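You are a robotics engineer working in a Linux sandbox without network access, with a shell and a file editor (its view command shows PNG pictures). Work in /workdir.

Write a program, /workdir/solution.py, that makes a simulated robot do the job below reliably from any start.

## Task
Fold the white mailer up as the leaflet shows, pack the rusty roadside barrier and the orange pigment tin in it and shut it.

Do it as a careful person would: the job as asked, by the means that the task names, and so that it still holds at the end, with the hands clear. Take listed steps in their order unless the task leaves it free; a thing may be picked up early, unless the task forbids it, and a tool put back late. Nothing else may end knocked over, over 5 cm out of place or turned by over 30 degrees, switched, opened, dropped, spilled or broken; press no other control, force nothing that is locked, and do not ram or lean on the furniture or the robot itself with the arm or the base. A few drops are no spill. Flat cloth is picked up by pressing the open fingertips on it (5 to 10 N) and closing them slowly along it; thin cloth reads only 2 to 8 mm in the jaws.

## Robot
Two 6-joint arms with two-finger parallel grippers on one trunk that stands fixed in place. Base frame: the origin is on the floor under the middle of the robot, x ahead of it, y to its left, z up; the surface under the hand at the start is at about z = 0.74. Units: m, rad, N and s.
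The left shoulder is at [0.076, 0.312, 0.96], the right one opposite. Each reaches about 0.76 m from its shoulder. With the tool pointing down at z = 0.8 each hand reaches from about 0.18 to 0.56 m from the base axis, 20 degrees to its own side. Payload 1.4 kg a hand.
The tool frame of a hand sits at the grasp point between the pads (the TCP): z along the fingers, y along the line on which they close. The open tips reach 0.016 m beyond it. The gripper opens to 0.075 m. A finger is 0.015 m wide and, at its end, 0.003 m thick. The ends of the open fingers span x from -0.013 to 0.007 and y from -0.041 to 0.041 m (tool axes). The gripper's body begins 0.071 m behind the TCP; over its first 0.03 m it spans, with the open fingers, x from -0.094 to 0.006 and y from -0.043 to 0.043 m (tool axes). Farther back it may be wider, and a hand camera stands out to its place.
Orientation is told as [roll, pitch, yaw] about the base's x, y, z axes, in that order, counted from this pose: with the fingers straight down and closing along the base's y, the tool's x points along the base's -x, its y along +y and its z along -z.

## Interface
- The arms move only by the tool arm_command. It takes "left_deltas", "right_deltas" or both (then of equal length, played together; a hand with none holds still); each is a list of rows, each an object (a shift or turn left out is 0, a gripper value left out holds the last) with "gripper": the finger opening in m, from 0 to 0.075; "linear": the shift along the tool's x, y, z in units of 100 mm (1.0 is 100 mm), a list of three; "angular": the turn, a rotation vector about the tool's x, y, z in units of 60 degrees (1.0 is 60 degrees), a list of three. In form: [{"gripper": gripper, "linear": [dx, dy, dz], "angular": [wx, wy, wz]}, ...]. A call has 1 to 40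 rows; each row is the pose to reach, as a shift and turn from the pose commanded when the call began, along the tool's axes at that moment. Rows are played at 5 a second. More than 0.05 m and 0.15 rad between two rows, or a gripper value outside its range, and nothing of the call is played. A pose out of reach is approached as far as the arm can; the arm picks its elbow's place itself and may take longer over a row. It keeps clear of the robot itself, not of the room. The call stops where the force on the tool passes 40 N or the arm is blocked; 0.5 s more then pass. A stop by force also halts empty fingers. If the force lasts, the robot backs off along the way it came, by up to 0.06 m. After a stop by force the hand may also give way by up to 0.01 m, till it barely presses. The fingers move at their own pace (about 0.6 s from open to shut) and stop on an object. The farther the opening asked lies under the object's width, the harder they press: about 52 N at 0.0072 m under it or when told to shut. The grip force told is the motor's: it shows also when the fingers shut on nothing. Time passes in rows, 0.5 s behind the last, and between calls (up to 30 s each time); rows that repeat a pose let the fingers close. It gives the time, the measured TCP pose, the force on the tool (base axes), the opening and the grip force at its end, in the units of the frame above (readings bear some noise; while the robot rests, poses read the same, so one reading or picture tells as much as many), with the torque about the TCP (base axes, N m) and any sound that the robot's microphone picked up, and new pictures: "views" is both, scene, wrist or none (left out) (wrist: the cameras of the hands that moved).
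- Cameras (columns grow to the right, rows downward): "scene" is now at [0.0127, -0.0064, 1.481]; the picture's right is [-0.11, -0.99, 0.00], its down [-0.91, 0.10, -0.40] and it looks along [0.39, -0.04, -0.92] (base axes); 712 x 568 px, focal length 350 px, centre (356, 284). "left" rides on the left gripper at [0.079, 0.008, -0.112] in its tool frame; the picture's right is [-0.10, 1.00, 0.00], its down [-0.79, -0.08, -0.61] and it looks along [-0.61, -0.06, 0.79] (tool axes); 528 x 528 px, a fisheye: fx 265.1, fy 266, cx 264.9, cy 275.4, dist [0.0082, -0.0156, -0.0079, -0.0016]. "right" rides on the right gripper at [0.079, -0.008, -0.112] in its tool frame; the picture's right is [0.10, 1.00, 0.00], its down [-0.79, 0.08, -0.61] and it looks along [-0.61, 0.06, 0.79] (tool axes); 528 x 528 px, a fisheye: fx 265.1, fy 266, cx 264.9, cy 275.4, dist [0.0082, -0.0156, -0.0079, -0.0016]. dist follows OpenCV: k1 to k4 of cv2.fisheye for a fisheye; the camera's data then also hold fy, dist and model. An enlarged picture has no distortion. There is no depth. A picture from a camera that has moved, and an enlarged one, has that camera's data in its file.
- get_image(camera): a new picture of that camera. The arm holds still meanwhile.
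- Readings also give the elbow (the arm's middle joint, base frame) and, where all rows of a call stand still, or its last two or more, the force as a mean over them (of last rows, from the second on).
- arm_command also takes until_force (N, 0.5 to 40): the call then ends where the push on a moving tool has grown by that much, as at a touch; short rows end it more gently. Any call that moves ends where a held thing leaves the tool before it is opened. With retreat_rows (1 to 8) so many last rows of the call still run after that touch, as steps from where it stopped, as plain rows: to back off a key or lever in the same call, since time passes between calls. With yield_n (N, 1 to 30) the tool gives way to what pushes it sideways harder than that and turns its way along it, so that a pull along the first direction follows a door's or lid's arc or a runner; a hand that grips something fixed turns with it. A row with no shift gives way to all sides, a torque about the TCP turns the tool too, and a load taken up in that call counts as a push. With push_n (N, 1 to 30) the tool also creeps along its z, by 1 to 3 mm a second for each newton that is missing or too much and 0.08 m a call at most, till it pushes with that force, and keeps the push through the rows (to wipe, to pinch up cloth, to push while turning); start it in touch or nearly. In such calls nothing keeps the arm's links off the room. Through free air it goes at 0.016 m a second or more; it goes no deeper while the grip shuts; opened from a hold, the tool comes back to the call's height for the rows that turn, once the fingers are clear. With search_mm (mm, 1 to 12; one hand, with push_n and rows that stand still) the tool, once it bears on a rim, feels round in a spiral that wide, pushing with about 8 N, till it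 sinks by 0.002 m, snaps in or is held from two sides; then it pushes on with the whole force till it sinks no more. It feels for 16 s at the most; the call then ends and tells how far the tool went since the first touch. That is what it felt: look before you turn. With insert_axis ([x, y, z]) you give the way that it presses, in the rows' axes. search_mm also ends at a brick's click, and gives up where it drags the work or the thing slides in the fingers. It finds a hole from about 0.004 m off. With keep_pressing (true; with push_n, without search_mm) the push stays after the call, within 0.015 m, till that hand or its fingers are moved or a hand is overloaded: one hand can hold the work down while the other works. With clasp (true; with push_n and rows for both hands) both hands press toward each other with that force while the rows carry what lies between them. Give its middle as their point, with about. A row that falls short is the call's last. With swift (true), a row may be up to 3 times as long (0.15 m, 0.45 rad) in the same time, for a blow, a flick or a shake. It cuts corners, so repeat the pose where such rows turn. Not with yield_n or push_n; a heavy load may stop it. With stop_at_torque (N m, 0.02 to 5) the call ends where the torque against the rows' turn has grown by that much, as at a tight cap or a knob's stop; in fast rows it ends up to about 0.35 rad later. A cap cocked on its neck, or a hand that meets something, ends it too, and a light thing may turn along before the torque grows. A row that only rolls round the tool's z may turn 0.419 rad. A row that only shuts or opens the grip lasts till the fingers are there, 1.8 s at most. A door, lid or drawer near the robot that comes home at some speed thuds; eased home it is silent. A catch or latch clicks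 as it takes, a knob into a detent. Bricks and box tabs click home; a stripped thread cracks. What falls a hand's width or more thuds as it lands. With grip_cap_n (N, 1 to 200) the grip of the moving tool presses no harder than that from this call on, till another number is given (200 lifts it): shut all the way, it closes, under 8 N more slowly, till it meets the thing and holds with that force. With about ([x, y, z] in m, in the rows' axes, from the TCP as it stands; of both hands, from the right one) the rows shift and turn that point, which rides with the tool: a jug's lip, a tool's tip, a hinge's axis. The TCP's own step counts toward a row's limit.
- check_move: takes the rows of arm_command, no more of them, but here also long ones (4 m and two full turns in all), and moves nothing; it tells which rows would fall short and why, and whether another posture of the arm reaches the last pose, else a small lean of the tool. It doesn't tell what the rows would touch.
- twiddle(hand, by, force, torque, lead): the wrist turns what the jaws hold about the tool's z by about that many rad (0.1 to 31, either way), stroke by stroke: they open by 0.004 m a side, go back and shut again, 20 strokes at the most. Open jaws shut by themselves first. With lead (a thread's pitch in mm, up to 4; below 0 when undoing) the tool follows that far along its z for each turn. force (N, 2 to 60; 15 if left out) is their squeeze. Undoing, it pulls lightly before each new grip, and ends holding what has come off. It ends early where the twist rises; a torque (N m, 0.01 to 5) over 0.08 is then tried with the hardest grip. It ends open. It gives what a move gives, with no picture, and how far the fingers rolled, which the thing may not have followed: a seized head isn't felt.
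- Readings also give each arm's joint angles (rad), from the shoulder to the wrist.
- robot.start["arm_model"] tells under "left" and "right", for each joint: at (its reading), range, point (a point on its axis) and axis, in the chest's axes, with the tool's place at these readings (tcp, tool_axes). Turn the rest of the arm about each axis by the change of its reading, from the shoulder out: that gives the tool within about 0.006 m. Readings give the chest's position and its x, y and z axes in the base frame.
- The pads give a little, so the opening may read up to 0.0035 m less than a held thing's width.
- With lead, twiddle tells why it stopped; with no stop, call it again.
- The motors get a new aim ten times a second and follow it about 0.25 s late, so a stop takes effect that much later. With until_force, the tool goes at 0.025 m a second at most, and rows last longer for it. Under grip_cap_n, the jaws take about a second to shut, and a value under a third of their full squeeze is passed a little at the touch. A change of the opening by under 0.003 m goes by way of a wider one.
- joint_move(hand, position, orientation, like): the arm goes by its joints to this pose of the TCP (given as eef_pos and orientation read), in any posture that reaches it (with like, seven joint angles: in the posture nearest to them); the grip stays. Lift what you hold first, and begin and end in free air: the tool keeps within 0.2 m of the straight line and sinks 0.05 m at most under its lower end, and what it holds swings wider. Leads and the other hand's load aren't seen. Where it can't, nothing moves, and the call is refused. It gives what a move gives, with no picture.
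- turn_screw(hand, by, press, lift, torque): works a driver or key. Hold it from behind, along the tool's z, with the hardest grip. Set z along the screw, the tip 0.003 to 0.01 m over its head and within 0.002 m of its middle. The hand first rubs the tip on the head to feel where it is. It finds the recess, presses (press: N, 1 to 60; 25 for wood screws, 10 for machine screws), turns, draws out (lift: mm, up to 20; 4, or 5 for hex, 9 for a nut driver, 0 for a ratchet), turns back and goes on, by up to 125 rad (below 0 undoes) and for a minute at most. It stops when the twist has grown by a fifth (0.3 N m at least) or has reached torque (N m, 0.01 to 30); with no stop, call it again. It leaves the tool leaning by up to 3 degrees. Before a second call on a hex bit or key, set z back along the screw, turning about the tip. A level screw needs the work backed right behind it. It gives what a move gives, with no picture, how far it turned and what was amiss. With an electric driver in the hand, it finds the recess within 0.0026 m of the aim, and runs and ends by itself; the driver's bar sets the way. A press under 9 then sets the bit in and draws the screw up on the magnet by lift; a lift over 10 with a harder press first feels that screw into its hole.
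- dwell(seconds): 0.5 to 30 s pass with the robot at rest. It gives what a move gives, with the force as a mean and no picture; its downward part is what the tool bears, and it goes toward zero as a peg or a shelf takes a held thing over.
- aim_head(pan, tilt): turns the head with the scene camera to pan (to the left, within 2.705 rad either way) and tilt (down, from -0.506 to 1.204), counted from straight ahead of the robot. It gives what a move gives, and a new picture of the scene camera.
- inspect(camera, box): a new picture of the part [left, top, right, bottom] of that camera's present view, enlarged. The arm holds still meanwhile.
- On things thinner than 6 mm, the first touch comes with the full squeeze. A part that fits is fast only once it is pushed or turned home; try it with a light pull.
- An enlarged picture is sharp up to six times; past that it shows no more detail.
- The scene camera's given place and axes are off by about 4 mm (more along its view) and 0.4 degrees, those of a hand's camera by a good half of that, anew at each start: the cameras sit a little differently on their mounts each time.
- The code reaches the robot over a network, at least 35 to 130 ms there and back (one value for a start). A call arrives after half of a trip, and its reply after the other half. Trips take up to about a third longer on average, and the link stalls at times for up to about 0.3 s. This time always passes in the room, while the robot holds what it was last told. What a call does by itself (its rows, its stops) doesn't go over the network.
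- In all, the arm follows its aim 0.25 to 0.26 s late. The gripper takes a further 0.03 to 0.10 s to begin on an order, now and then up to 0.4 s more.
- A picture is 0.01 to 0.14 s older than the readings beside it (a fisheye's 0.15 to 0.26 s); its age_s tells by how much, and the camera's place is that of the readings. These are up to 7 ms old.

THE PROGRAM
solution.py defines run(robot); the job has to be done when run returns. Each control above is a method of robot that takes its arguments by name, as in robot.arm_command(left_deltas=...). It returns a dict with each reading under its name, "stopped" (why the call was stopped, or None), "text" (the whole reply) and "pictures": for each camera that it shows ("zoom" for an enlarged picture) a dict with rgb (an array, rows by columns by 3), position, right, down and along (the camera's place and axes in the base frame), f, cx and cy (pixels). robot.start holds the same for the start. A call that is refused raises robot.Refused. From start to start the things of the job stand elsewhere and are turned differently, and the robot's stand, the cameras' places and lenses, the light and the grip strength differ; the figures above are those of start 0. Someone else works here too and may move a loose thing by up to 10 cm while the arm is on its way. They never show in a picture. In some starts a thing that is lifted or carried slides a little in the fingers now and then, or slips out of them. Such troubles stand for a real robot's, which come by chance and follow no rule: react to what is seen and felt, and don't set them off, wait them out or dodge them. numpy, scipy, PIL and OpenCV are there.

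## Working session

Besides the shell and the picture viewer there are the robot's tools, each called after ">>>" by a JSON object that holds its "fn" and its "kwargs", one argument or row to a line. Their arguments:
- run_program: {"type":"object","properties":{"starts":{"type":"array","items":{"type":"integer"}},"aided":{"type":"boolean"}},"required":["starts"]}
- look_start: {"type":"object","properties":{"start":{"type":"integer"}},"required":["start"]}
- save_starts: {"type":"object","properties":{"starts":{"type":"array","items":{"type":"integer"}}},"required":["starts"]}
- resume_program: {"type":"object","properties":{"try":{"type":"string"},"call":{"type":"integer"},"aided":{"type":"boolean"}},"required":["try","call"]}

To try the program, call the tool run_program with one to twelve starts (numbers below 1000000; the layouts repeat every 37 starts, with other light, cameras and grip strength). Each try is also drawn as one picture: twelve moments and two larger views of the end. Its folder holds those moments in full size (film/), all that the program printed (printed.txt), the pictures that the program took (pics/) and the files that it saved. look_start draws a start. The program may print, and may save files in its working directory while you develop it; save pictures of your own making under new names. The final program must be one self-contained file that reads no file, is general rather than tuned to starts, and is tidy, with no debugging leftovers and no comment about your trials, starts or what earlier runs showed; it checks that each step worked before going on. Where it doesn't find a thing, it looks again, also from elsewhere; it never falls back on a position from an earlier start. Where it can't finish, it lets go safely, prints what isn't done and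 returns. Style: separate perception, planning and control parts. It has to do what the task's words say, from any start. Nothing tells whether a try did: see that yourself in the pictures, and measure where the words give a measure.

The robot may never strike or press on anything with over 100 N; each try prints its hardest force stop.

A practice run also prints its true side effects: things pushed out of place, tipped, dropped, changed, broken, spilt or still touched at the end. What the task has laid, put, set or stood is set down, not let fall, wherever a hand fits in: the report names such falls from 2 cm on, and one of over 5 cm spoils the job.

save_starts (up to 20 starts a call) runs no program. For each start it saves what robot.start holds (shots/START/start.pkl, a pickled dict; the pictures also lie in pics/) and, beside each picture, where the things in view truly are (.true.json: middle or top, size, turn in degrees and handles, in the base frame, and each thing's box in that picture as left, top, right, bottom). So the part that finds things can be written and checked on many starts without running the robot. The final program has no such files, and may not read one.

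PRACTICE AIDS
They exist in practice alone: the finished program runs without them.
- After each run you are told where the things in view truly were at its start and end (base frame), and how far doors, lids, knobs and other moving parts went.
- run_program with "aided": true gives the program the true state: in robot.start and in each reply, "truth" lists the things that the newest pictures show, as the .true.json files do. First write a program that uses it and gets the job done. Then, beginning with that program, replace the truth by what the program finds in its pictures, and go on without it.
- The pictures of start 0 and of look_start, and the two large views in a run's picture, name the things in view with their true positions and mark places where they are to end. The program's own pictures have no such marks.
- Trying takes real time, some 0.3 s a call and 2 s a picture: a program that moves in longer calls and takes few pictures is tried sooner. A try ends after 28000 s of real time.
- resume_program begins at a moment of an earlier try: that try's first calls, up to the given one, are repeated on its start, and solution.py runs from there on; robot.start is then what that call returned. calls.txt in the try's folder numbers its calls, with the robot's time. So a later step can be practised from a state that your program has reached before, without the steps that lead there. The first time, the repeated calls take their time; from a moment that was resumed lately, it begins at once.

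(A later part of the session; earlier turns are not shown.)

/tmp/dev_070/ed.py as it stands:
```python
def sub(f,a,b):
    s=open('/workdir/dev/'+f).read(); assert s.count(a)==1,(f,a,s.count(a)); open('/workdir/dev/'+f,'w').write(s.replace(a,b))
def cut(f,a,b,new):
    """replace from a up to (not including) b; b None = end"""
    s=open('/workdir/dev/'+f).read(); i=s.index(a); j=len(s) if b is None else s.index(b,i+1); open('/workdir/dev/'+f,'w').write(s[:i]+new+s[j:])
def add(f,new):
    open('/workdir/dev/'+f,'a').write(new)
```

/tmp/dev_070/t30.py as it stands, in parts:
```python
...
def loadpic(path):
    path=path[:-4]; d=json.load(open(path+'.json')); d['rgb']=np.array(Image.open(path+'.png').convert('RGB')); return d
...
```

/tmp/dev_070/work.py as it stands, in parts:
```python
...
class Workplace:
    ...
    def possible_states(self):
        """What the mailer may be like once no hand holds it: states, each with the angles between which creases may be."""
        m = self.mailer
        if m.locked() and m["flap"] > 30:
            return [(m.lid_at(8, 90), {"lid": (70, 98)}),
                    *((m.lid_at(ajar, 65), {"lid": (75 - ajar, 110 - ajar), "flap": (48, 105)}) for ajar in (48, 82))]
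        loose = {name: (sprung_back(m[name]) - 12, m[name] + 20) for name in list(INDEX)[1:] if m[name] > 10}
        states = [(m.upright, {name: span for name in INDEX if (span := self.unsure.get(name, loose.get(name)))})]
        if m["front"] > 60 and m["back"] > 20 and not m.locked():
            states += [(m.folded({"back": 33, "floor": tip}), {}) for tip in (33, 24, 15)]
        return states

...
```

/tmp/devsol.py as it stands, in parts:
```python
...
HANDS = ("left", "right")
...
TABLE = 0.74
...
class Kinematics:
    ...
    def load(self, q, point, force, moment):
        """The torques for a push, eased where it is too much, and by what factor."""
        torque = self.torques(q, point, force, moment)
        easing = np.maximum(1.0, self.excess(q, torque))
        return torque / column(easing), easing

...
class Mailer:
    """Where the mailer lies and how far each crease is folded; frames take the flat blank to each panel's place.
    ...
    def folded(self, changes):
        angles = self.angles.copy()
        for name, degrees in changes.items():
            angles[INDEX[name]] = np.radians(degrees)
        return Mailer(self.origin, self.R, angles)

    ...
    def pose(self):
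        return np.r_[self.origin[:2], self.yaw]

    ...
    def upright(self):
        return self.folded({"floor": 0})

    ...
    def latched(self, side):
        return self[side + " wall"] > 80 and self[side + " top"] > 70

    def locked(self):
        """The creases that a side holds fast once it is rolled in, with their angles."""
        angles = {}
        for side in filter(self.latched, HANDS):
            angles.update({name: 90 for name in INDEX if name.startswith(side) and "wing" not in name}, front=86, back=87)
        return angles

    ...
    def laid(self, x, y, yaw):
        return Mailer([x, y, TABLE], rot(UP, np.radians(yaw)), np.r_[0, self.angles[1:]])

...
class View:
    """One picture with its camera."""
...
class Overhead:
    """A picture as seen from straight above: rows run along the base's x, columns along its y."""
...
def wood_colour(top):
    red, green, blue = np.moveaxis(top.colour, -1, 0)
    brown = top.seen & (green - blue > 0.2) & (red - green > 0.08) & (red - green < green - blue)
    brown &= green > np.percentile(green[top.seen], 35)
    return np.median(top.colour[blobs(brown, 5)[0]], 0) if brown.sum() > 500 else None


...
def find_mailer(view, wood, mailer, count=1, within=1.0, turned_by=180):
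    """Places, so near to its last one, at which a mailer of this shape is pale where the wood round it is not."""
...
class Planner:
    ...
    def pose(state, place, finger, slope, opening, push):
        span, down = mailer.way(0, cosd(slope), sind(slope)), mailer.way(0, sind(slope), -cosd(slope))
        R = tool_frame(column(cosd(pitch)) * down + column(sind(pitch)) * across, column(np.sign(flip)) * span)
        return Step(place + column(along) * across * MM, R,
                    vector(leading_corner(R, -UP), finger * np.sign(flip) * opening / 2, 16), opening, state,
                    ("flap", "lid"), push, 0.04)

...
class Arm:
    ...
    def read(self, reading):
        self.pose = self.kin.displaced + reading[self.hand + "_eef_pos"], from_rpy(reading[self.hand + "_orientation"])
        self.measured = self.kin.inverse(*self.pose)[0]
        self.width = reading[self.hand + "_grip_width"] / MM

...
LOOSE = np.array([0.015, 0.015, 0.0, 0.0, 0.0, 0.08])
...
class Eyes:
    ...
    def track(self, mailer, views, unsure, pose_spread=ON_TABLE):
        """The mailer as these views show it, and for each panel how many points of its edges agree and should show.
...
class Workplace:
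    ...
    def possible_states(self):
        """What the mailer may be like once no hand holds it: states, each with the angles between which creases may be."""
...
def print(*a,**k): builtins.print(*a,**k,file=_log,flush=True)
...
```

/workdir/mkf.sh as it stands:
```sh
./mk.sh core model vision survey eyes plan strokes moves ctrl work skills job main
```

```bash
cd /workdir; grep -n "def roll" -A75 dev/skills.py; cat dev/job.py
```

```text
124:    def roll(self, plan, side, prop=None):
125-        """Rolls a side in and sees whether it stays; a prop brings the back wall upright once the side is up."""
126-        hand, stroke = plan.hand, self.approach(plan)
127-        wall, top, inner = (f"{side} {part}" for part in ("wall", "top", "inner"))
128-        if self.mailer[wall] < 18:
129-            raise Astray(f"the {wall} lies too low")
130-        self.hands.follow(hand, stroke["reach"])
131-        self.hands.insist(hand, stroke["up"], together=True, grip_cap_n=25)
132-        if prop:
133-            self.hands.follow(other(hand), prop["rise"])
134-            self.mailer = self.mailer.folded({"back": 89})
135-        self.hands.insist(hand, stroke["over"], together=True)
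136-        if self.hands[hand].lag() < 0.02 and self.seat(hand, stroke):
137-            self.hands.insist(hand, stroke["leave"], grip_cap_n=200)
138-        else:
139-            self.withdraw(hand, 22)
140-        ears = {f"{side} {end} ear": 82 for end in ("front", "back")}
141-        locked = self.mailer.folded({name: 90 for name in (wall, top, inner, *ears)})
142-        sprung = [(self.mailer.folded({wall: 50, top: bent, inner: 64 + bent / 2, **ears}),
143-                   {wall: (28, 68), inner: (48, 95)}) for bent in (8, 28)]
144-        self.look(hand, guesses=[(locked, {"front": (75, 90)}), *sprung])
145-        if prop and self.mailer.latched(side):
146-            self.holding = other(hand), prop["leave"]
147-
148-    def close(self, plan):
149-        """Plays a stroke that presses a part of the lid to its end."""
150-        hand, stroke = plan.hand, self.approach(plan)
151-        self.hands.follow(hand, stroke["reach"])
152-        self.hands.steer(hand, stroke["lead"], 0.03)
153-        self.hands.follow(hand, stroke["close"])
154-        self.hands[hand].trim = np.zeros(6)
155-        self.hands.follow(hand, stroke["leave"])
156-        self.mailer = stroke["leave"][-1].mailer
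157-
158-    def tuck(self, plan):
159-        hand, stroke = plan.hand, self.approach(plan)
160-        self.hands.follow(hand, stroke["reach"])
161-        reached = self.hands.steer(hand, stroke["close"])
162-        self.hands[hand].trim = np.zeros(6)
163-        if reached >= len(stroke["close"]) - 3:
164-            self.hands.follow(hand, stroke["leave"])
165-        else:
166-            self.hands.follow(hand, stroke["close"][reached::-1] + stroke["reach"][::-1])
167-        self.let_go()
168-        self.mailer = stroke["leave"][-1].mailer
169-        self.look(hand, guesses=self.possible_states())
170-
171-    def pick(self, plan, name):
172-        """Takes one of the goods where the hand's camera shows it; gives how wide it is in the fingers."""
173-        hand, blocks = plan.hand, self.room.blocks
174-        self.set_out(plan)
175-        seen = self.spot(name, self.eyes.wrist(hand), blocks[name], 0.04)
176-        if seen is None or abs(np.sin(seen.yaw - blocks[name].yaw)) > 0.3:
177-            raise Astray(f"the {name} has moved")
178-        blocks[name] = Block(seen.centre, GOODS[name], blocks[name].yaw + np.arctan(np.tan(seen.yaw - blocks[name].yaw)))
179-        stroke = plan(self.mailer)
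180-        self.hands.follow(hand, stroke["hover"] + stroke["reach"][:1])
181-        self.hands.settle(hand)
182-        self.hands.follow(hand, stroke["reach"][1:])
183-        width = self.hands.squeeze(hand, 0, 25)
184-        if not 12 < width < GOODS[name][1] / MM + 5:
185-            raise Astray(f"the fingers missed the {name}")
186-        return width
187-
188-    def carry(self, plan, name):
189-        """Sets one of the goods down elsewhere, or back where the way there fails, and looks where it stands."""
190-        hand, arm, blocks, width = plan.hand, self.hands[plan.hand], self.room.blocks, self.pick(plan, name)
191-        stroke, (p, R) = plan(self.mailer, width=width), arm.kin.forward(arm.angles())[:2]
192-        good, arrived = blocks[name], False
193-        load = (good.rim() - p) @ R
194-        try:
195-            if self.hands.follow(hand, stroke["lift"]):
196-                self.go_to(hand, stroke["set"][0], load)
197-                if self.mailer.encloses(stroke["set"][-1].p):
198-                    self.look(hand)
199-                arrived = True


HANDLES = ("front", "left inner", "right inner", "left back ear", "right back ear")
CLAMPS = (clamp_move, front_clamp_move)
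GRIPPABLE, WELL_UP, AJAR, SAGGED = 21, 28, 30, 36
PATIENCE = 3000
RAISING_PLACE = (0.40, 0.2, -26)
WORKING_PLACE = (0.42, 0.08, -79)
SECOND_PLACE = (0.44, 0.03, -96)
CLOSING_PLACE = (0.38, 0.03, -102)


class Job(Skills):
    """The steps of the leaflet, each with its check."""

    sliding = back_is_up = False

    def achieve(self, what, done, act, tries=4):
        """Acts till the pictures show it done; where the hands find no way, the mailer is laid otherwise."""
        mishaps = 0
        for _ in range(tries):
            if self.hands.reply["time"] > PATIENCE:
                break
            try:
                if self.mailer.tipped and not self.sliding:
                    self.right_up()
                if done():
                    return
                act()
            except (Astray, Stuck) as trouble:
                print(f"Looking again, as {trouble}.")
                was_tipped = self.mailer.tipped
                self.find_again()
                mishaps += isinstance(trouble, Stuck) + (was_tipped or not self.mailer.tipped)
                if mishaps > 1:
                    self.lay_otherwise(mishaps - 2)
        if not done():
            raise Stuck(what)

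    def persist(self, step):
        """Begins a step anew where even the way back to a known state went astray."""
        for _ in range(3):
            try:
                return step()
            except (Astray, self.hands.robot.Refused):
                self.sliding = False
                with contextlib.suppress(Astray):
                    self.find_again() if self.calibrated else self.clear_hands()
        raise Stuck("things keep getting in the way")

    def lay_otherwise(self, choice):
        places = [pose for pose in self.planner.places(self.mailer, self.home()) if not self.lies_at(pose)]
        if self.handles() and len(places) > choice and not self.sliding:
            self.slide_to(places[choice])

    def home(self):
        """Where the mailer is best worked on: beside the leaflet while it is flat, then between the hands."""
        m, room = self.mailer, self.room
        if all(map(m.latched, HANDS)):
            x, y, yaw = CLOSING_PLACE
        elif m.locked():
            x, y, yaw = SECOND_PLACE
        elif self.back_is_up:
            (x, y, yaw), m = WORKING_PLACE, m.folded({"back": min(m["back"], SAGGED)})
        elif min(m[side + " back ear"] for side in HANDS) > 62:
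            x, y, yaw = max(RAISING_PLACE[0], room.near + 0.135), min(RAISING_PLACE[1], room.left - 0.27), RAISING_PLACE[2]
        else:
            x, y, yaw = max(0.37, room.near + 0.15), room.left - 0.27, -88
        return self.free_place(m, (x, y, yaw))

    def free_place(self, mailer, liked):
        liked = np.array([max(liked[0], self.room.near + 0.075), *liked[1:]])
        return next(iter(self.planner.places(mailer, liked)), liked)

    def lies_at(self, pose, leeway=1.0):
        m = self.mailer
        return max(np.linalg.norm(m.origin[:2] - pose[:2]) / 0.012, abs((m.yaw - pose[2] + 180) % 360 - 180) / 4) < leeway

    def handles(self):
        m = self.mailer
        bases = {"front": "floor", "left inner": "left wall", "right inner": "right wall"}
        return ["front"] if m.locked() else [name for name in HANDLES if m[name] > GRIPPABLE and m[bases.get(name, "back")] < 10]

    def slide_to(self, goal):
        def slide():
            nonlocal goal
            if self.room.mailer_gaps(self.mailer, goal) < 0.008:
                goal = self.free_place(self.mailer, goal)
            way = self.planner.slide_way(self.mailer, goal)
            if way is None:
                raise Stuck("the mailer has no free way to where the hands reach it")
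            for count in (24, 17, 11, 6):
                plan = self.plan(*(slide_move(self.mailer, name, way[:count]) for name in self.handles()))
                if plan.cost < 40:
                    break
            before = self.mailer
            try:
                self.bend(plan, *self.handles())
            finally:
                self.room.move_contents(before, self.mailer)
        self.sliding, leeway = True, iter((1.0, 1.2, 1.7, 2.2, 2.7, 3.2, 0))
        with contextlib.suppress(Stuck):
            self.achieve("the mailer can't be slid", lambda: self.lies_at(goal, next(leeway)), slide, 6)
        self.sliding = False

    def where_best(self, weigh, good):
        """What weigh(mailer) gives, as a cost and a plan; where the mailer lies badly for it, it is slid elsewhere first."""
        cost, plan = weigh(self.mailer)
        for _ in range(2):
            if cost < good or not self.handles():
                break
            best = min(cost, 100) - 5, None
            for tried, pose in enumerate(self.planner.places(self.mailer, self.home())):
                if best[0] > (good / 2 if tried < 16 else good + 30) and not self.lies_at(pose):
                    best = min(best, (weigh(self.mailer.laid(*pose))[0], pose), key=lambda pair: pair[0])
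            if best[1] is None:
                break
            self.slide_to(best[1])
            cost, plan = weigh(self.mailer)
        return plan

    def reach(self, *moves, good=15):
        """A plan for one of these moves."""
        def weigh(mailer):
            plan = self.plan(*moves, mailer=mailer)
            return plan.cost, plan
        return self.where_best(weigh, good)

    def hold_for(self, *choices, held=None):
        """A plan for the other hand's hold; a choice is that hold's move and the moves to be made under it.

        held is the state into which the hold brings the mailer, if it changes it.
        """
        def weigh(mailer):
            best = np.inf, None
            for choice in choices:
                if best[0] > 15:
                    best = min(best, self.plan_hold(mailer, held or mailer, *choice), key=lambda pair: pair[0])
            return best
        return self.where_best(weigh, 28)

    def lift_edge(self, name):
        """Pinches a flat panel up till it rests high enough to be gripped."""
        self.achieve(f"the {name} doesn't come up", lambda: self.mailer[name] > WELL_UP,
                     lambda: self.pinch(self.reach(pinch_move(name), good=7), name), 8)

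    def lift_edges(self, names):
        """Those that the hands get at best come first."""
        while low := [name for name in names if self.mailer[name] <= GRIPPABLE]:
            self.lift_edge(min(low, key=lambda name: self.plan(pinch_move(name), rounds=3).cost))

    def fold_ear(self, ear, move):
        self.achieve(f"the {ear} doesn't stay in", lambda: self.mailer[ear] > 70,
                     lambda: self.bend(self.reach(move), ear, ear.split()[1]))

    def raise_back(self):
        """Lifts the back wall by an ear till it rests half way up."""
        def lifts(angle):
            return [back_wall_move(side, angle) for side in HANDS]

        def lift():
            plan = self.plan(*lifts(106))
            if plan.cost > 12:
                plan = self.reach(*lifts(84 if self.mailer["back"] < 14 else 106), good=12)
            self.bend(plan, "back", "left back ear", "right back ear")
        enough = iter((40, 40, 38, 36, 34, 32, 28))
        self.achieve("the back wall doesn't come up", lambda: self.mailer["back"] > next(enough), lift, 6)
        self.back_is_up = True

    def right_up(self):
        """Rights a mailer that has tipped; best by the back wall, which rests higher for it."""
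        plan = self.plan(*(back_wall_move(side, angle) for angle in (88, 70) for side in HANDS))
        if plan.cost < 15:
            self.bend(plan, "back", "left back ear", "right back ear")
        else:
            self.pin(self.plan(*map(pin_move, HANDS)))
            self.let_go()

    def stand_front(self):
        """Folds the front wall down over the floor, from where it springs back upright."""
        enough = iter((83, 83, 82, 81, 70))

        def flatten():
            hold = self.hold_for(*((side_pin_move, flatten_move(hand)) for hand in HANDS))
            self.pin(hold)
            plan = self.plan(flatten_move(other(hold.hand)))
            self.flatten(plan)
            self.let_go()
            self.look(plan.hand, unsure={"front": (55, 105), "left front ear": (-55, 5), "right front ear": (-55, 5)})
        self.achieve("the front wall doesn't stay up", lambda: self.mailer["front"] > next(enough), flatten)

    def lift_side(self, side):
        wall, inner = side + " wall", side + " inner"

        def lift():
            if self.mailer.latched(other(side)) and not self.holding:
                self.pin(self.hold_for(*((clamp, side_move(side), roll_move(side)) for clamp in CLAMPS)))
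            elif not self.holding:
                self.pin(self.hold_for((pin_move, side_move(side))))
            self.bend(self.plan(side_move(side)), wall, inner)
        self.achieve(f"the {wall} doesn't come up", lambda: self.mailer[wall] > 22, lift)

    def roll_in(self, side):
        """The other hand holds the mailer down, and the back wall upright while no side does."""
        wall, first = side + " wall", not self.mailer.latched(other(side))

        def roll_propped():
            self.lift_side(side)
            self.let_go()
            place = self.free_place(self.mailer.folded({"back": 66}), WORKING_PLACE)
            hold = self.hold_for((prop_move, roll_move(side)), held=self.mailer.laid(*place).folded({"back": 89}))
            prop = self.prop(hold)
            plan = self.plan(roll_move(side), mailer=self.mailer.folded({"back": 89}),
                             beside=self.planner.swept(hold.hand, prop["rise"]))
            self.roll(plan, side, prop)
            self.let_go()
            if not self.mailer.latched(side):
                self.look(hold.hand, unsure={"back": (15, 50), **{s + " back ear": (55, 90) for s in HANDS}})

        def roll_clamped():
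            self.lift_side(side)
            if not self.holding:
                self.pin(self.hold_for(*((clamp, roll_move(side)) for clamp in CLAMPS)))
            self.roll(self.plan(roll_move(side)), side)
        self.achieve(f"the {wall} doesn't lock", lambda: self.mailer.latched(side), roll_propped if first else roll_clamped, 5)
        self.let_go()

    def crease(self, name, move, enough):
        self.achieve(f"the {name} doesn't stay bent", lambda: self.mailer[name] > enough,
                     lambda: self.bend(self.reach(move), name))

    def flatten_wing(self, side):
        """Pinches a wing against the lid, from where it springs back square."""
        wing, enough = side + " wing", iter((86, 86, 84, 82, 78))

        def flatten():
            if not self.holding:
                self.pin(self.hold_for((front_clamp_move, wing_flat_move(side))))
            self.close(self.plan(wing_flat_move(side)))
            self.look(side, unsure={wing: (35, 115)})
        self.achieve(f"the {wing} doesn't stay square", lambda: self.mailer[wing] > next(enough), flatten)
        self.let_go()

    def shut(self):
        """Tucks the flap in, presses the lid home and sees, with the hand off it, that it stays so."""
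        def press():
            if self.mailer.ajar > AJAR:
                self.crease("flap", flap_move(110), 45 if self.mailer.ajar > 70 else 0)
                self.pin(self.hold_for(*((backstop_move, tuck_move(hand)) for hand in HANDS)))
                self.tuck(self.plan(tuck_move(other(self.holding[0]))))
            if self.mailer.ajar < AJAR:
                plan = self.reach(shut_move())
                self.close(plan)
                self.hands.dwell(3)
                self.look(plan.hand, guesses=self.possible_states())
                pressed.append(self.mailer.ajar < AJAR)
        pressed = []
        self.achieve("the lid doesn't stay shut", lambda: any(pressed), press, 6)
        self.clear_hands()

    def clear_table(self):
        """Sets the goods aside where they would be in the way of the folding."""
        for name in (*GOODS, *GOODS):
            try:
                spots = self.planner.spots(name, self.mailer, WORKING_PLACE)
                plans = (self.plan(aside_move(self.room, name, pose)) for pose in spots)
                plan = next((plan for plan in plans if plan.cost < 15), None)
                if plan:
                    self.carry(plan, name)
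            except Astray:
                self.find_again()

    def pack(self, name):
        def packed():
            return self.mailer.encloses(self.room.blocks[name].rim(), -4).all()
        self.achieve(f"the {name} isn't in the mailer", packed,
                     lambda: self.carry(self.reach(pack_move(self.room, name), good=40), name), 6)

    def fold_ends(self):
        for side in HANDS:
            self.fold_ear(side + " back ear", back_ear_move(side))
        self.raise_back()

    def fold_front(self):
        self.slide_to(self.home())
        self.stand_front()
        for side in HANDS:
            self.fold_ear(side + " front ear", front_ear_move(side))

    def fold_side(self, side):
        if self.mailer.latched(other(side)):
            self.slide_to(self.home())
        self.roll_in(side)

    def pack_goods(self):
        self.slide_to(self.home())
        for name in GOODS:
            self.pack(name)
        for name in GOODS:
            del self.room.blocks[name]

    def fold_wings(self):
        for side in HANDS:
            self.crease(side + " wing", wing_move(side, 100), 36)
        for side in HANDS:
            self.flatten_wing(side)

    def steps(self):
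        return [("find the things", self.survey),
                ("learn the errors of arms and cameras", self.calibrate),
                ("set the goods aside", self.clear_table),
                ("raise the edges of the blank", lambda: self.lift_edges(HANDLES)),
                ("fold the back wall and its ears", self.fold_ends),
                ("fold the front wall and its ears", self.fold_front),
                ("roll the right side in", lambda: self.fold_side("right")),
                ("roll the left side in", lambda: self.fold_side("left")),
                ("pack the barrier and the tin", self.pack_goods),
                ("fold the wings of the lid", self.fold_wings),
                ("shut the lid", self.shut)]
```

```bash
cd /workdir; cat > /tmp/p.py <<'E'
from ed import *
sub('work.py','''        if m["front"] > 60 and m["back"] > 20 and not m.locked():
''','''        for side in HANDS:
            if m["front"] > 60 and m[side + " wall"] > 18 and not m.latched(side):
                rolled = {f"{side} {part}": 90 for part in ("wall", "top", "inner", "front ear", "back ear")}
                states.append((m.upright.folded({**rolled, "front": 85, "back": 86}), {"back": (76, 92)}))
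        if m["front"] > 60 and m["back"] > 20 and not m.locked():
''')
E
PYTHONPATH=dev python3 /tmp/p.py; ./mkd.sh e29 >/dev/null; cp solution.py /tmp/devsol.py; ./mkf.sh; sed -n 195,225p dev/work.py; cat dev/t32.py; for d in runs/06[4-9]* runs/070*; do echo $d $(stat -c %y $d/calls.txt | cut -c12-19) $(tail -1 $d/calls.txt | cut -c1-40); done; ls runs/070_start29/pics | tail -22 | grep png
```

```text
            states += [(m.folded({"back": 33, "floor": tip}), {}) for tip in (33, 24, 15)]
        return states

    def find_again(self):
        """Takes the hands away and looks for the mailer, first round its last place and then all over the table."""
        self.clear_hands()
        for (pan, tilt), span in zip(HEAD_TURNS[:2] + HEAD_TURNS, [(0.16, 48)] * 2 + [(1.0, 180)] * 4):
            view, fits = self.eyes.scene(pan, tilt), []
            for state, unsure in self.possible_states():
                for guess in find_mailer(view, self.wood, state, 3, *span):
                    fit = _, agreed, expected = self.eyes.track(guess, [self.eyes.close_up(rim_of(guess))], unsure, LOOSE)
                    if agreed.sum() > 0.55 * max(expected.sum(), 60):
                        fits.append(fit)
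                    if agreed.sum() > 0.8 * max(expected.sum(), 60):
                        break
            if fits:
                self.mailer, self.unsure = max(fits, key=merit)[0], {}
                return self.find_goods([name for name in GOODS if name in self.room.blocks])
        raise Stuck("the mailer isn't to be seen")

    def plan(self, *moves, mailer=None, beside=None, rounds=5):
        """The best plan for any of these moves; from a cost of 100 on it can't be done."""
        mailer, best = mailer or self.mailer, None
        for move in moves:
            for hand in move.hands:
                if (self.holding and self.holding[0] == hand) or (best and best.cost < 2):
                    continue
                others = beside or (self.obstacle(hand) if self.holding else None)
                cost, values = self.planner.choose(hand, lambda **v: move.build(mailer, **v), move.ranges, others, rounds)
                if best is None or cost < best.cost:
                    best = Plan(move, hand, cost, values)
exec(open('/workdir/dev/t30.py').read())
import time
def case(run,look,scene,zoom):
    J=pickle.load(open(f'/workdir/runs/{run}/cp_front.pkl','rb'))[0]
    m=pickle.load(open(f'/workdir/runs/{run}/look{look}.pkl','rb'))[0]
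    J.mailer=Mailer(m.origin,m.R,m.angles); J.unsure={}
    for h in HANDS:
        a=J.hands[h]; a.measured=a.kin.inverse(np.array([0.17,0.55*a.kin.side,1.0]),rot(UP,0.9*a.kin.side)@DOWN)[0]; a.torque=np.zeros(6)
    sc=loadpic(f'/workdir/runs/{run}/pics/{scene}_scene.png'); zm=loadpic(f'/workdir/runs/{run}/pics/{zoom}_zoom.png')
    view=J.eyes.corrected(sc); t=time.time(); fits=[]
    for state,unsure in J.possible_states():
        for guess in find_mailer(view,J.wood,state,3,0.16,48):
            fit=J.eyes.track(guess,[J.eyes.corrected(zm)],unsure,LOOSE); f=fit[0]
            print(round(state['floor']),guess.pose.round(3),'->',fit[1].sum(),fit[2].sum(),f.pose.round(3),{k:round(f[k]) for k in ('floor','back','front','right wall')},round(time.time()-t,1))
            fits.append(fit)
            if fit[1].sum()>0.8*fit[2].sum(): break
    J.mailer=max(fits,key=merit)[0]
    def show(tag,p): print(tag,p.hand,round(p.cost,1),{k:round(v) for k,v in p.values.items()},round(time.time()-t,1))
    show('lift',J.plan(*(back_wall_move(side, angle) for angle in (88, 70) for side in HANDS)))
    show('pin',J.plan(*map(pin_move, HANDS)))
    return J
import sys
case(*sys.argv[1:])
runs/064_start0 00:00:00 491 1204.1 s inspect
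runs/064_start1 00:00:00 512 1230.1 s inspect
runs/064_start13 00:00:00 435 1092.8 s inspect
runs/064_start16 00:00:00 515 1300.4 s inspect
runs/064_start2 00:00:00 483 1165.7 s inspect
runs/064_start3 00:00:00 481 1173.0 s inspect
runs/064_start4 00:00:00 445 1068.0 s inspect
runs/064_start5 00:00:00 450 1066.6 s inspect
runs/064_start6 00:00:00 318 712.2 s inspect
runs/064_start7 00:00:00 415 1048.0 s inspect
runs/064_start8 00:00:00 477 1143.1 s inspect
runs/064_start9 00:00:00 491 1203.8 s inspect
runs/065_start4 00:00:00 409 977.0 s inspect
runs/066_start4 00:00:00 418 985.0 s arm_command
runs/067_start1 00:00:00 624 1487.7 s inspect
runs/067_start10 00:00:00 712 1585.9 s inspect
runs/067_start11 00:00:00 724 1595.5 s inspect
runs/067_start12 00:00:00 625 1405.3 s inspect
runs/067_start14 00:00:00 667 1485.1 s inspect
runs/067_start16 00:00:00 374 869.0 s inspect
runs/067_start17 00:00:00 756 1622.2 s inspect
runs/067_start18 00:00:00 634 1416.9 s inspect
runs/067_start3 00:00:00 823 1807.5 s inspect
runs/067_start5 00:00:00 725 1582.5 s inspect
runs/067_start6 00:00:00 658 1487.7 s inspect
runs/067_start7 00:00:00 383 863.6 s inspect
runs/068_start1 00:00:00 698 1636.8 s inspect
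runs/068_start16 00:00:00 669 1590.4 s inspect
runs/068_start17 00:00:00 759 1708.6 s inspect
runs/068_start3 00:00:00 605 1414.6 s inspect
runs/068_start37 00:00:00 663 1544.7 s inspect
runs/068_start39 00:00:00 650 1446.3 s inspect
runs/068_start45 00:00:00 686 1562.2 s inspect
runs/068_start46 00:00:00 382 962.0 s inspect
runs/068_start5 00:00:00 648 1450.2 s inspect
runs/068_start50 00:00:00 779 1716.9 s inspect
runs/068_start52 00:00:00 526 1395.7 s arm_command
runs/068_start7 00:00:00 376 834.4 s inspect
runs/069_start20 00:00:00 508 1241.3 s inspect
runs/069_start21 00:00:00 561 1361.2 s inspect
runs/069_start22 00:00:00 755 1929.1 s arm_command
runs/069_start23 00:00:00 723 1800.9 s arm_command
runs/069_start24 00:00:00 707 1660.7 s arm_command
runs/069_start25 00:00:00 676 1598.9 s arm_command
runs/069_start44 00:00:00 521 1258.2 s inspect
runs/069_start83 00:00:00 644 1497.8 s arm_command
runs/069_start89 00:00:00 771 1845.7 s inspect
runs/070_start26 00:00:00 721 1835.4 s arm_command
runs/070_start27 00:00:00 590 1463.3 s arm_command
runs/070_start28 00:00:00 697 1661.7 s arm_command
runs/070_start29 00:00:00 462 1184.0 s inspect
runs/070_start30 00:00:00 434 1164.5 s inspect
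runs/070_start31 00:00:00 662 1548.3 s arm_command
runs/070_start32 00:00:00 710 1768.4 s arm_command
runs/070_start33 00:00:00 680 1676.2 s arm_command
runs/070_start34 00:00:00 654 1594.1 s arm_command
runs/070_start35 00:00:00 611 1547.0 s arm_command
runs/070_start36 00:00:00 635 1579.2 s arm_command
502_zoom.png
503_zoom.png
504_zoom.png
505_zoom.png
506_zoom.png
507_zoom.png
508_zoom.png
509_zoom.png
510_zoom.png
511_zoom.png
512_zoom.png
```

```bash
cd /workdir; cat dev/t30.py | head -30; tail -42 runs/070_start29/calls.txt | awk '{printf "%s %s %s; ",$1,$2,$4}'; echo; ls runs/070_start29/pics | grep png | tail -50 | tr '\n' ' '; echo;  ls runs/070_start30/pics | grep png | tail -50 | tr '\n' ' '; ls -la --time-style=full-iso runs | tail -5; ls -la --time-style=full-iso /tmp/bash_jobs.*/ | tail -12
```

```text
import os,sys,glob,json,pickle; os.chdir('/tmp')
src=open('/workdir/solution.py').read().replace("_log=open('log.txt','w')","_log=sys.stdout").replace("import builtins, pickle","import sys, builtins, pickle")
exec(src); register()
def loadpic(path):
    path=path[:-4]; d=json.load(open(path+'.json')); d['rgb']=np.array(Image.open(path+'.png').convert('RGB')); return d
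def wristview(J,pic,hand='right',width=60):
    view=View(pic); e=J.eyes; R=view.R@e.seats[hand][1].T; arm=J.hands[hand]
    q=arm.kin.inverse(view.position-R@e.seats[hand][0],R)[0]; arm.measured=q; arm.torque=np.zeros(6); arm.width=width
    return e.placed(hand,view,q)
def draw(view,blocks):
    im=view.rgb.copy(); im[view.blocked]=im[view.blocked]*0.6+[0,0,60]
    for b,c in blocks:
        if b is not None:
            for p in view.project(b.rim()): cv2.circle(im,tuple(np.round(p).astype(int).tolist()),1,c,-1)
    return im
def mont(ims,cols=3,w=440):
    ims=[cv2.resize(i,(w,w*i.shape[0]//i.shape[1]),interpolation=cv2.INTER_AREA) for i in ims]; h=max(i.shape[0] for i in ims)
    out=np.zeros((h*((len(ims)+cols-1)//cols),w*cols,3),np.uint8)
    for k,i in enumerate(ims): out[k//cols*h:k//cols*h+i.shape[0],k%cols*w:k%cols*w+w]=i
    Image.fromarray(out).save('/workdir/pics/m.png')
421 1050.6 inspect; 422 1052.6 inspect; 423 1054.6 inspect; 424 1057.9 aim_head; 425 1058.9 inspect; 426 1064.7 inspect; 427 1071.8 inspect; 428 1080.2 inspect; 429 1082.3 inspect; 430 1084.1 inspect; 431 1086.8 inspect; 432 1088.7 inspect; 433 1090.8 inspect; 434 1093.4 inspect; 435 1095.3 inspect; 436 1097.1 inspect; 437 1100.1 aim_head; 438 1101.0 inspect; 439 1108.2 inspect; 440 1115.4 inspect; 441 1123.6 inspect; 442 1125.6 inspect; 443 1127.1 inspect; 444 1129.9 inspect; 445 1131.9 inspect; 446 1133.9 inspect; 447 1136.6 inspect; 448 1138.6 inspect; 449 1140.6 inspect; 450 1143.8 aim_head; 451 1144.8 inspect; 452 1152.1 inspect; 453 1158.7 inspect; 454 1166.8 inspect; 455 1168.8 inspect; 456 1170.7 inspect; 457 1173.5 inspect; 458 1175.2 inspect; 459 1177.4 inspect; 460 1180.1 inspect; 461 1182.0 inspect; 462 1184.0 inspect; 
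463_zoom.png 464_zoom.png 465_zoom.png 466_zoom.png 467_zoom.png 468_zoom.png 469_zoom.png 470_zoom.png 471_zoom.png 472_zoom.png 473_zoom.png 474_scene.png 475_zoom.png 476_zoom.png 477_zoom.png 478_zoom.png 479_zoom.png 480_zoom.png 481_zoom.png 482_zoom.png 483_zoom.png 484_zoom.png 485_zoom.png 486_zoom.png 487_scene.png 488_zoom.png 489_zoom.png 490_zoom.png 491_zoom.png 492_zoom.png 493_zoom.png 494_zoom.png 495_zoom.png 496_zoom.png 497_zoom.png 498_zoom.png 499_zoom.png 500_scene.png 501_zoom.png 502_zoom.png 503_zoom.png 504_zoom.png 505_zoom.png 506_zoom.png 507_zoom.png 508_zoom.png 509_zoom.png 510_zoom.png 511_zoom.png 512_zoom.png 
430_zoom.png 431_zoom.png 432_zoom.png 433_zoom.png 434_zoom.png 435_zoom.png 436_zoom.png 437_zoom.png 438_zoom.png 439_zoom.png 440_zoom.png 441_scene.png 442_zoom.png 443_zoom.png 444_zoom.png 445_zoom.png 446_zoom.png 447_zoom.png 448_zoom.png 449_zoom.png 450_zoom.png 451_zoom.png 452_zoom.png 453_zoom.png 454_scene.png 455_zoom.png 456_zoom.png 457_zoom.png 458_zoom.png 459_zoom.png 460_zoom.png 461_zoom.png 462_zoom.png 463_zoom.png 464_zoom.png 465_zoom.png 466_zoom.png 467_scene.png 468_zoom.png 469_zoom.png 470_zoom.png 471_zoom.png 472_zoom.png 473_zoom.png 474_zoom.png 475_zoom.png 476_zoom.png 477_zoom.png 478_zoom.png 479_zoom.png drwxr-xr-x   4 agent agent  4096 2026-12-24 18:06:51.987977133 +0000 070_start32
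drwxr-xr-x   4 agent agent  4096 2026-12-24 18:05:03.787981992 +0000 070_start33
drwxr-xr-x   4 agent agent  4096 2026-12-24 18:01:27.519991705 +0000 070_start34
drwxr-xr-x   4 agent agent  4096 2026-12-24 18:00:08.651995246 +0000 070_start35
drwxr-xr-x   4 agent agent  4096 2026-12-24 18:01:23.799991872 +0000 070_start36
total 16
drwx------  4 agent agent 4096 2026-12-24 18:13:16.183959879 +0000 .
drwxrwxrwt 23 root  root  4096 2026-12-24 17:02:47.328149792 +0000 ..
drwx------  2 agent agent 4096 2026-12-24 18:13:16.191959879 +0000 162f56379441
drwx------  2 agent agent 4096 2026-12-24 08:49:03.948301989 +0000 2d9cefdb46dd
```

```bash
cd /workdir; ls -lad --time-style=full-iso runs/0[5-7]* | awk '{print substr($7,1,8),$9}' | grep -E "05[5-9]|060|06[4-6]" | tr '\n' ';'; echo; for d in runs/05[5-9]* runs/060*; do echo -n "$d $(tail -1 $d/calls.txt | cut -c1-14); "; done; echo
cat > dev/t40.py <<'E'
exec(open('/workdir/dev/t30.py').read().replace('/workdir/solution.py','/tmp/devsol.py'))
import time
run,x,y,yaw=sys.argv[1],*map(float,sys.argv[2:5])
scenes=sorted(glob.glob(f'/workdir/runs/{run}/pics/*_scene.png'))
J=pickle.load(open(sorted(glob.glob('/workdir/runs/069_start23/cp_*.pkl'))[0],'rb'))[0]
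print([s[-13:-10] for s in scenes[-8:]])
v=View(loadpic(scenes[1])); wood=wood_colour(Overhead(v,(0.1,-0.6),(0.95,0.75),0.005))
sc=scenes[-6]; n=int(sc[-13:-10])
view=View(loadpic(sc))
J.mailer=Mailer([0.4,0.1,TABLE],np.eye(3)).laid(x,y,yaw).folded({'front':85,'back':89,'right wall':45,'right inner':60,'left inner':44,'left back ear':80,'right back ear':80,'left front ear':80,'right front ear':80}); J.unsure={}
for state,unsure in J.possible_states():
    for guess in find_mailer(view,wood,state,3,0.16,48):
        best=None
        for k in (1,2,3):
            zm=View(loadpic(f'/workdir/runs/{run}/pics/{n+k:03d}_zoom.png'))
            fit=J.eyes.track(guess,[zm],unsure,LOOSE); f=fit[0]
            print(round(state['floor']),round(state['right wall']),k,guess.pose.round(3),'->',fit[1].sum(),fit[2].sum(),f.pose.round(3),{k:round(f[k]) for k in ('floor','back','front','right wall')},flush=True)
            break
E
(timeout 28 python3 dev/t40.py 070_start29 0.42 0.08 -79 > /tmp/a.txt 2>&1 &) ; timeout 28 python3 dev/t40.py 070_start30 0.42 0.08 -79 2>&1 | tail -20; sleep 1; tail -20 /tmp/a.txt
```

```text
06:03:28 runs/055_start2;06:08:49 runs/056_start2;06:13:38 runs/057_start2;06:22:02 runs/058_start2;06:30:54 runs/059_start2;06:46:53 runs/060_start17;06:48:23 runs/060_start7;11:29:49 runs/064_start0;11:31:44 runs/064_start1;11:26:01 runs/064_start13;11:33:11 runs/064_start16;11:27:58 runs/064_start2;11:28:36 runs/064_start3;11:26:01 runs/064_start4;11:24:03 runs/064_start5;11:10:53 runs/064_start6;11:27:33 runs/064_start7;11:28:09 runs/064_start8;11:28:48 runs/064_start9;12:19:32 runs/065_start4;12:42:09 runs/066_start4;
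runs/055_start2 583 1268.1 s i; runs/056_start2 584 1275.8 s i; runs/057_start2 576 1263.4 s i; runs/058_start2 578 1262.2 s a; runs/059_start2 601 1301.5 s i; runs/060_start17 55 137.0 s get; runs/060_start7 80 193.0 s get; 
['046', '048', '407', '418', '428', '441', '454', '467']
Traceback (most recent call last):
  File "/workdir/dev/t40.py", line 17, in <module>
    print(round(state['floor']),round(state['right wall']),k,guess.pose.round(3),'->',fit[1].sum(),fit[2].sum(),f.pose.round(3),{k:round(f[k]) for k in ('floor','back','front','right wall')},flush=True)
    ~~~~~^^^^^^^^^^^^^^^^^^^^^^^^^^^^^^^^^^^^^^^^^^^^^^^^^^^^^^^^^^^^^^^^^^^^^^^^^^^^^^^^^^^^^^^^^^^^^^^^^^^^^^^^^^^^^^^^^^^^^^^^^^^^^^^^^^^^^^^^^^^^^^^^^^^^^^^^^^^^^^^^^^^^^^^^^^^^^^^^^^^^^^^^^^^^^^^^^
  File "<string>", line 2670, in print
TypeError: print() got multiple values for keyword argument 'flush'
['045', '047', '440', '451', '461', '474', '487', '500']
Traceback (most recent call last):
  File "/workdir/dev/t40.py", line 17, in <module>
    print(round(state['floor']),round(state['right wall']),k,guess.pose.round(3),'->',fit[1].sum(),fit[2].sum(),f.pose.round(3),{k:round(f[k]) for k in ('floor','back','front','right wall')},flush=True)
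    ~~~~~^^^^^^^^^^^^^^^^^^^^^^^^^^^^^^^^^^^^^^^^^^^^^^^^^^^^^^^^^^^^^^^^^^^^^^^^^^^^^^^^^^^^^^^^^^^^^^^^^^^^^^^^^^^^^^^^^^^^^^^^^^^^^^^^^^^^^^^^^^^^^^^^^^^^^^^^^^^^^^^^^^^^^^^^^^^^^^^^^^^^^^^^^^^^^^^^^
  File "<string>", line 2670, in print
TypeError: print() got multiple values for keyword argument 'flush'
```

```bash
cd /workdir; sed -i 's/,flush=True//' dev/t40.py; (timeout 25 python3 dev/t40.py 070_start29 0.42 0.08 -79 > /tmp/a.txt 2>&1 &) ; timeout 25 python3 dev/t40.py 070_start30 0.42 0.08 -79 > /tmp/b.txt 2>&1; sleep 0.5; cat /tmp/b.txt /tmp/a.txt; python3 -c "import ast;ast.parse(open('solution.py').read())"; diff solution.py /tmp/final_070.py; for d in runs/070*; do echo $d $(stat -c %y $d | cut -c12-19) $(tail -1 $d/calls.txt | cut -c1-14); done; stat -c %y /tmp/final_070.py
```

```text
['046', '048', '407', '418', '428', '441', '454', '467']
0 45 1 [  0.425   0.11  -91.   ] -> 327 417.0 [  0.424   0.106 -93.042] {'floor': 0, 'back': 83, 'front': 83, 'right wall': 66}
0 90 1 [  0.42   0.11 -91.  ] -> 66 362.0 [  0.437   0.109 -93.694] {'floor': 0, 'back': 85, 'front': 86, 'right wall': 90}
33 45 1 [  0.365   0.12  -95.   ] -> 81 386.0 [  0.354   0.114 -93.276] {'floor': 40, 'back': 38, 'front': 84, 'right wall': 57}
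33 45 1 [   0.37     0.165 -119.   ] -> 38 445.0 [   0.365    0.159 -118.155] {'floor': 30, 'back': 32, 'front': 86, 'right wall': 48}
33 45 1 [  0.47   0.1  -71.  ] -> 81 394.0 [  0.482   0.088 -70.001] {'floor': 37, 'back': 33, 'front': 85, 'right wall': 33}
24 45 1 [  0.385   0.125 -99.   ] -> 119 437.0 [  0.387   0.106 -92.657] {'floor': 22, 'back': 35, 'front': 86, 'right wall': 50}
24 45 1 [  0.43   0.1  -75.  ] -> 81 430.0 [  0.428   0.101 -76.292] {'floor': 23, 'back': 33, 'front': 83, 'right wall': 65}
24 45 1 [   0.345    0.17  -119.   ] -> 70 448.0 [   0.341    0.151 -115.382] {'floor': 28, 'back': 35, 'front': 83, 'right wall': 53}
['045', '047', '440', '451', '461', '474', '487', '500']
0 45 1 [  0.415   0.13  -91.   ] -> 178 426.0 [  0.416   0.128 -90.093] {'floor': 0, 'back': 74, 'front': 84, 'right wall': 66}
0 90 1 [  0.415   0.125 -91.   ] -> 337 394.0 [  0.414   0.116 -90.283] {'floor': 0, 'back': 84, 'front': 85, 'right wall': 90}
33 45 1 [  0.355   0.13  -91.   ] -> 73 404.0 [  0.356   0.123 -90.667] {'floor': 37, 'back': 34, 'front': 86, 'right wall': 45}
33 45 1 [   0.335    0.205 -119.   ] -> 44 461.0 [   0.344    0.216 -123.763] {'floor': 32, 'back': 37, 'front': 88, 'right wall': 26}
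33 45 1 [  0.46   0.12 -71.  ] -> 103 413.0 [  0.483   0.107 -68.03 ] {'floor': 38, 'back': 34, 'front': 85, 'right wall': 18}
24 45 1 [  0.38   0.13 -91.  ] -> 100 456.0 [  0.377   0.122 -90.675] {'floor': 27, 'back': 43, 'front': 84, 'right wall': 54}
24 45 1 [  0.38   0.15 -99.  ] -> 61 468.0 [  0.386   0.154 -98.916] {'floor': 14, 'back': 28, 'front': 85, 'right wall': 48}
24 45 1 [   0.34     0.195 -119.   ] -> 46 482.0 [   0.346    0.188 -117.532] {'floor': 21, 'back': 31, 'front': 85, 'right wall': 43}
2075,2078d2074
<         for side in HANDS:
<             if m["front"] > 60 and m[side + " wall"] > 18 and not m.latched(side):
<                 rolled = {f"{side} {part}": 90 for part in ("wall", "top", "inner", "front ear", "back ear")}
<                 states.append((m.upright.folded({**rolled, "front": 85, "back": 86}), {"back": (76, 92)}))
runs/070_start26 18:10:39 721 1835.4 s a
runs/070_start27 17:58:40 590 1463.3 s a
runs/070_start28 18:04:06 697 1661.7 s a
runs/070_start29 17:51:34 462 1184.0 s i
runs/070_start30 17:49:40 434 1164.5 s i
runs/070_start31 18:00:10 662 1548.3 s a
runs/070_start32 18:06:51 710 1768.4 s a
runs/070_start33 18:05:03 680 1676.2 s a
runs/070_start34 18:01:27 654 1594.1 s a
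runs/070_start35 18:00:08 611 1547.0 s a
runs/070_start36 18:01:23 635 1579.2 s a
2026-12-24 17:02:47.311338303 +0000
```

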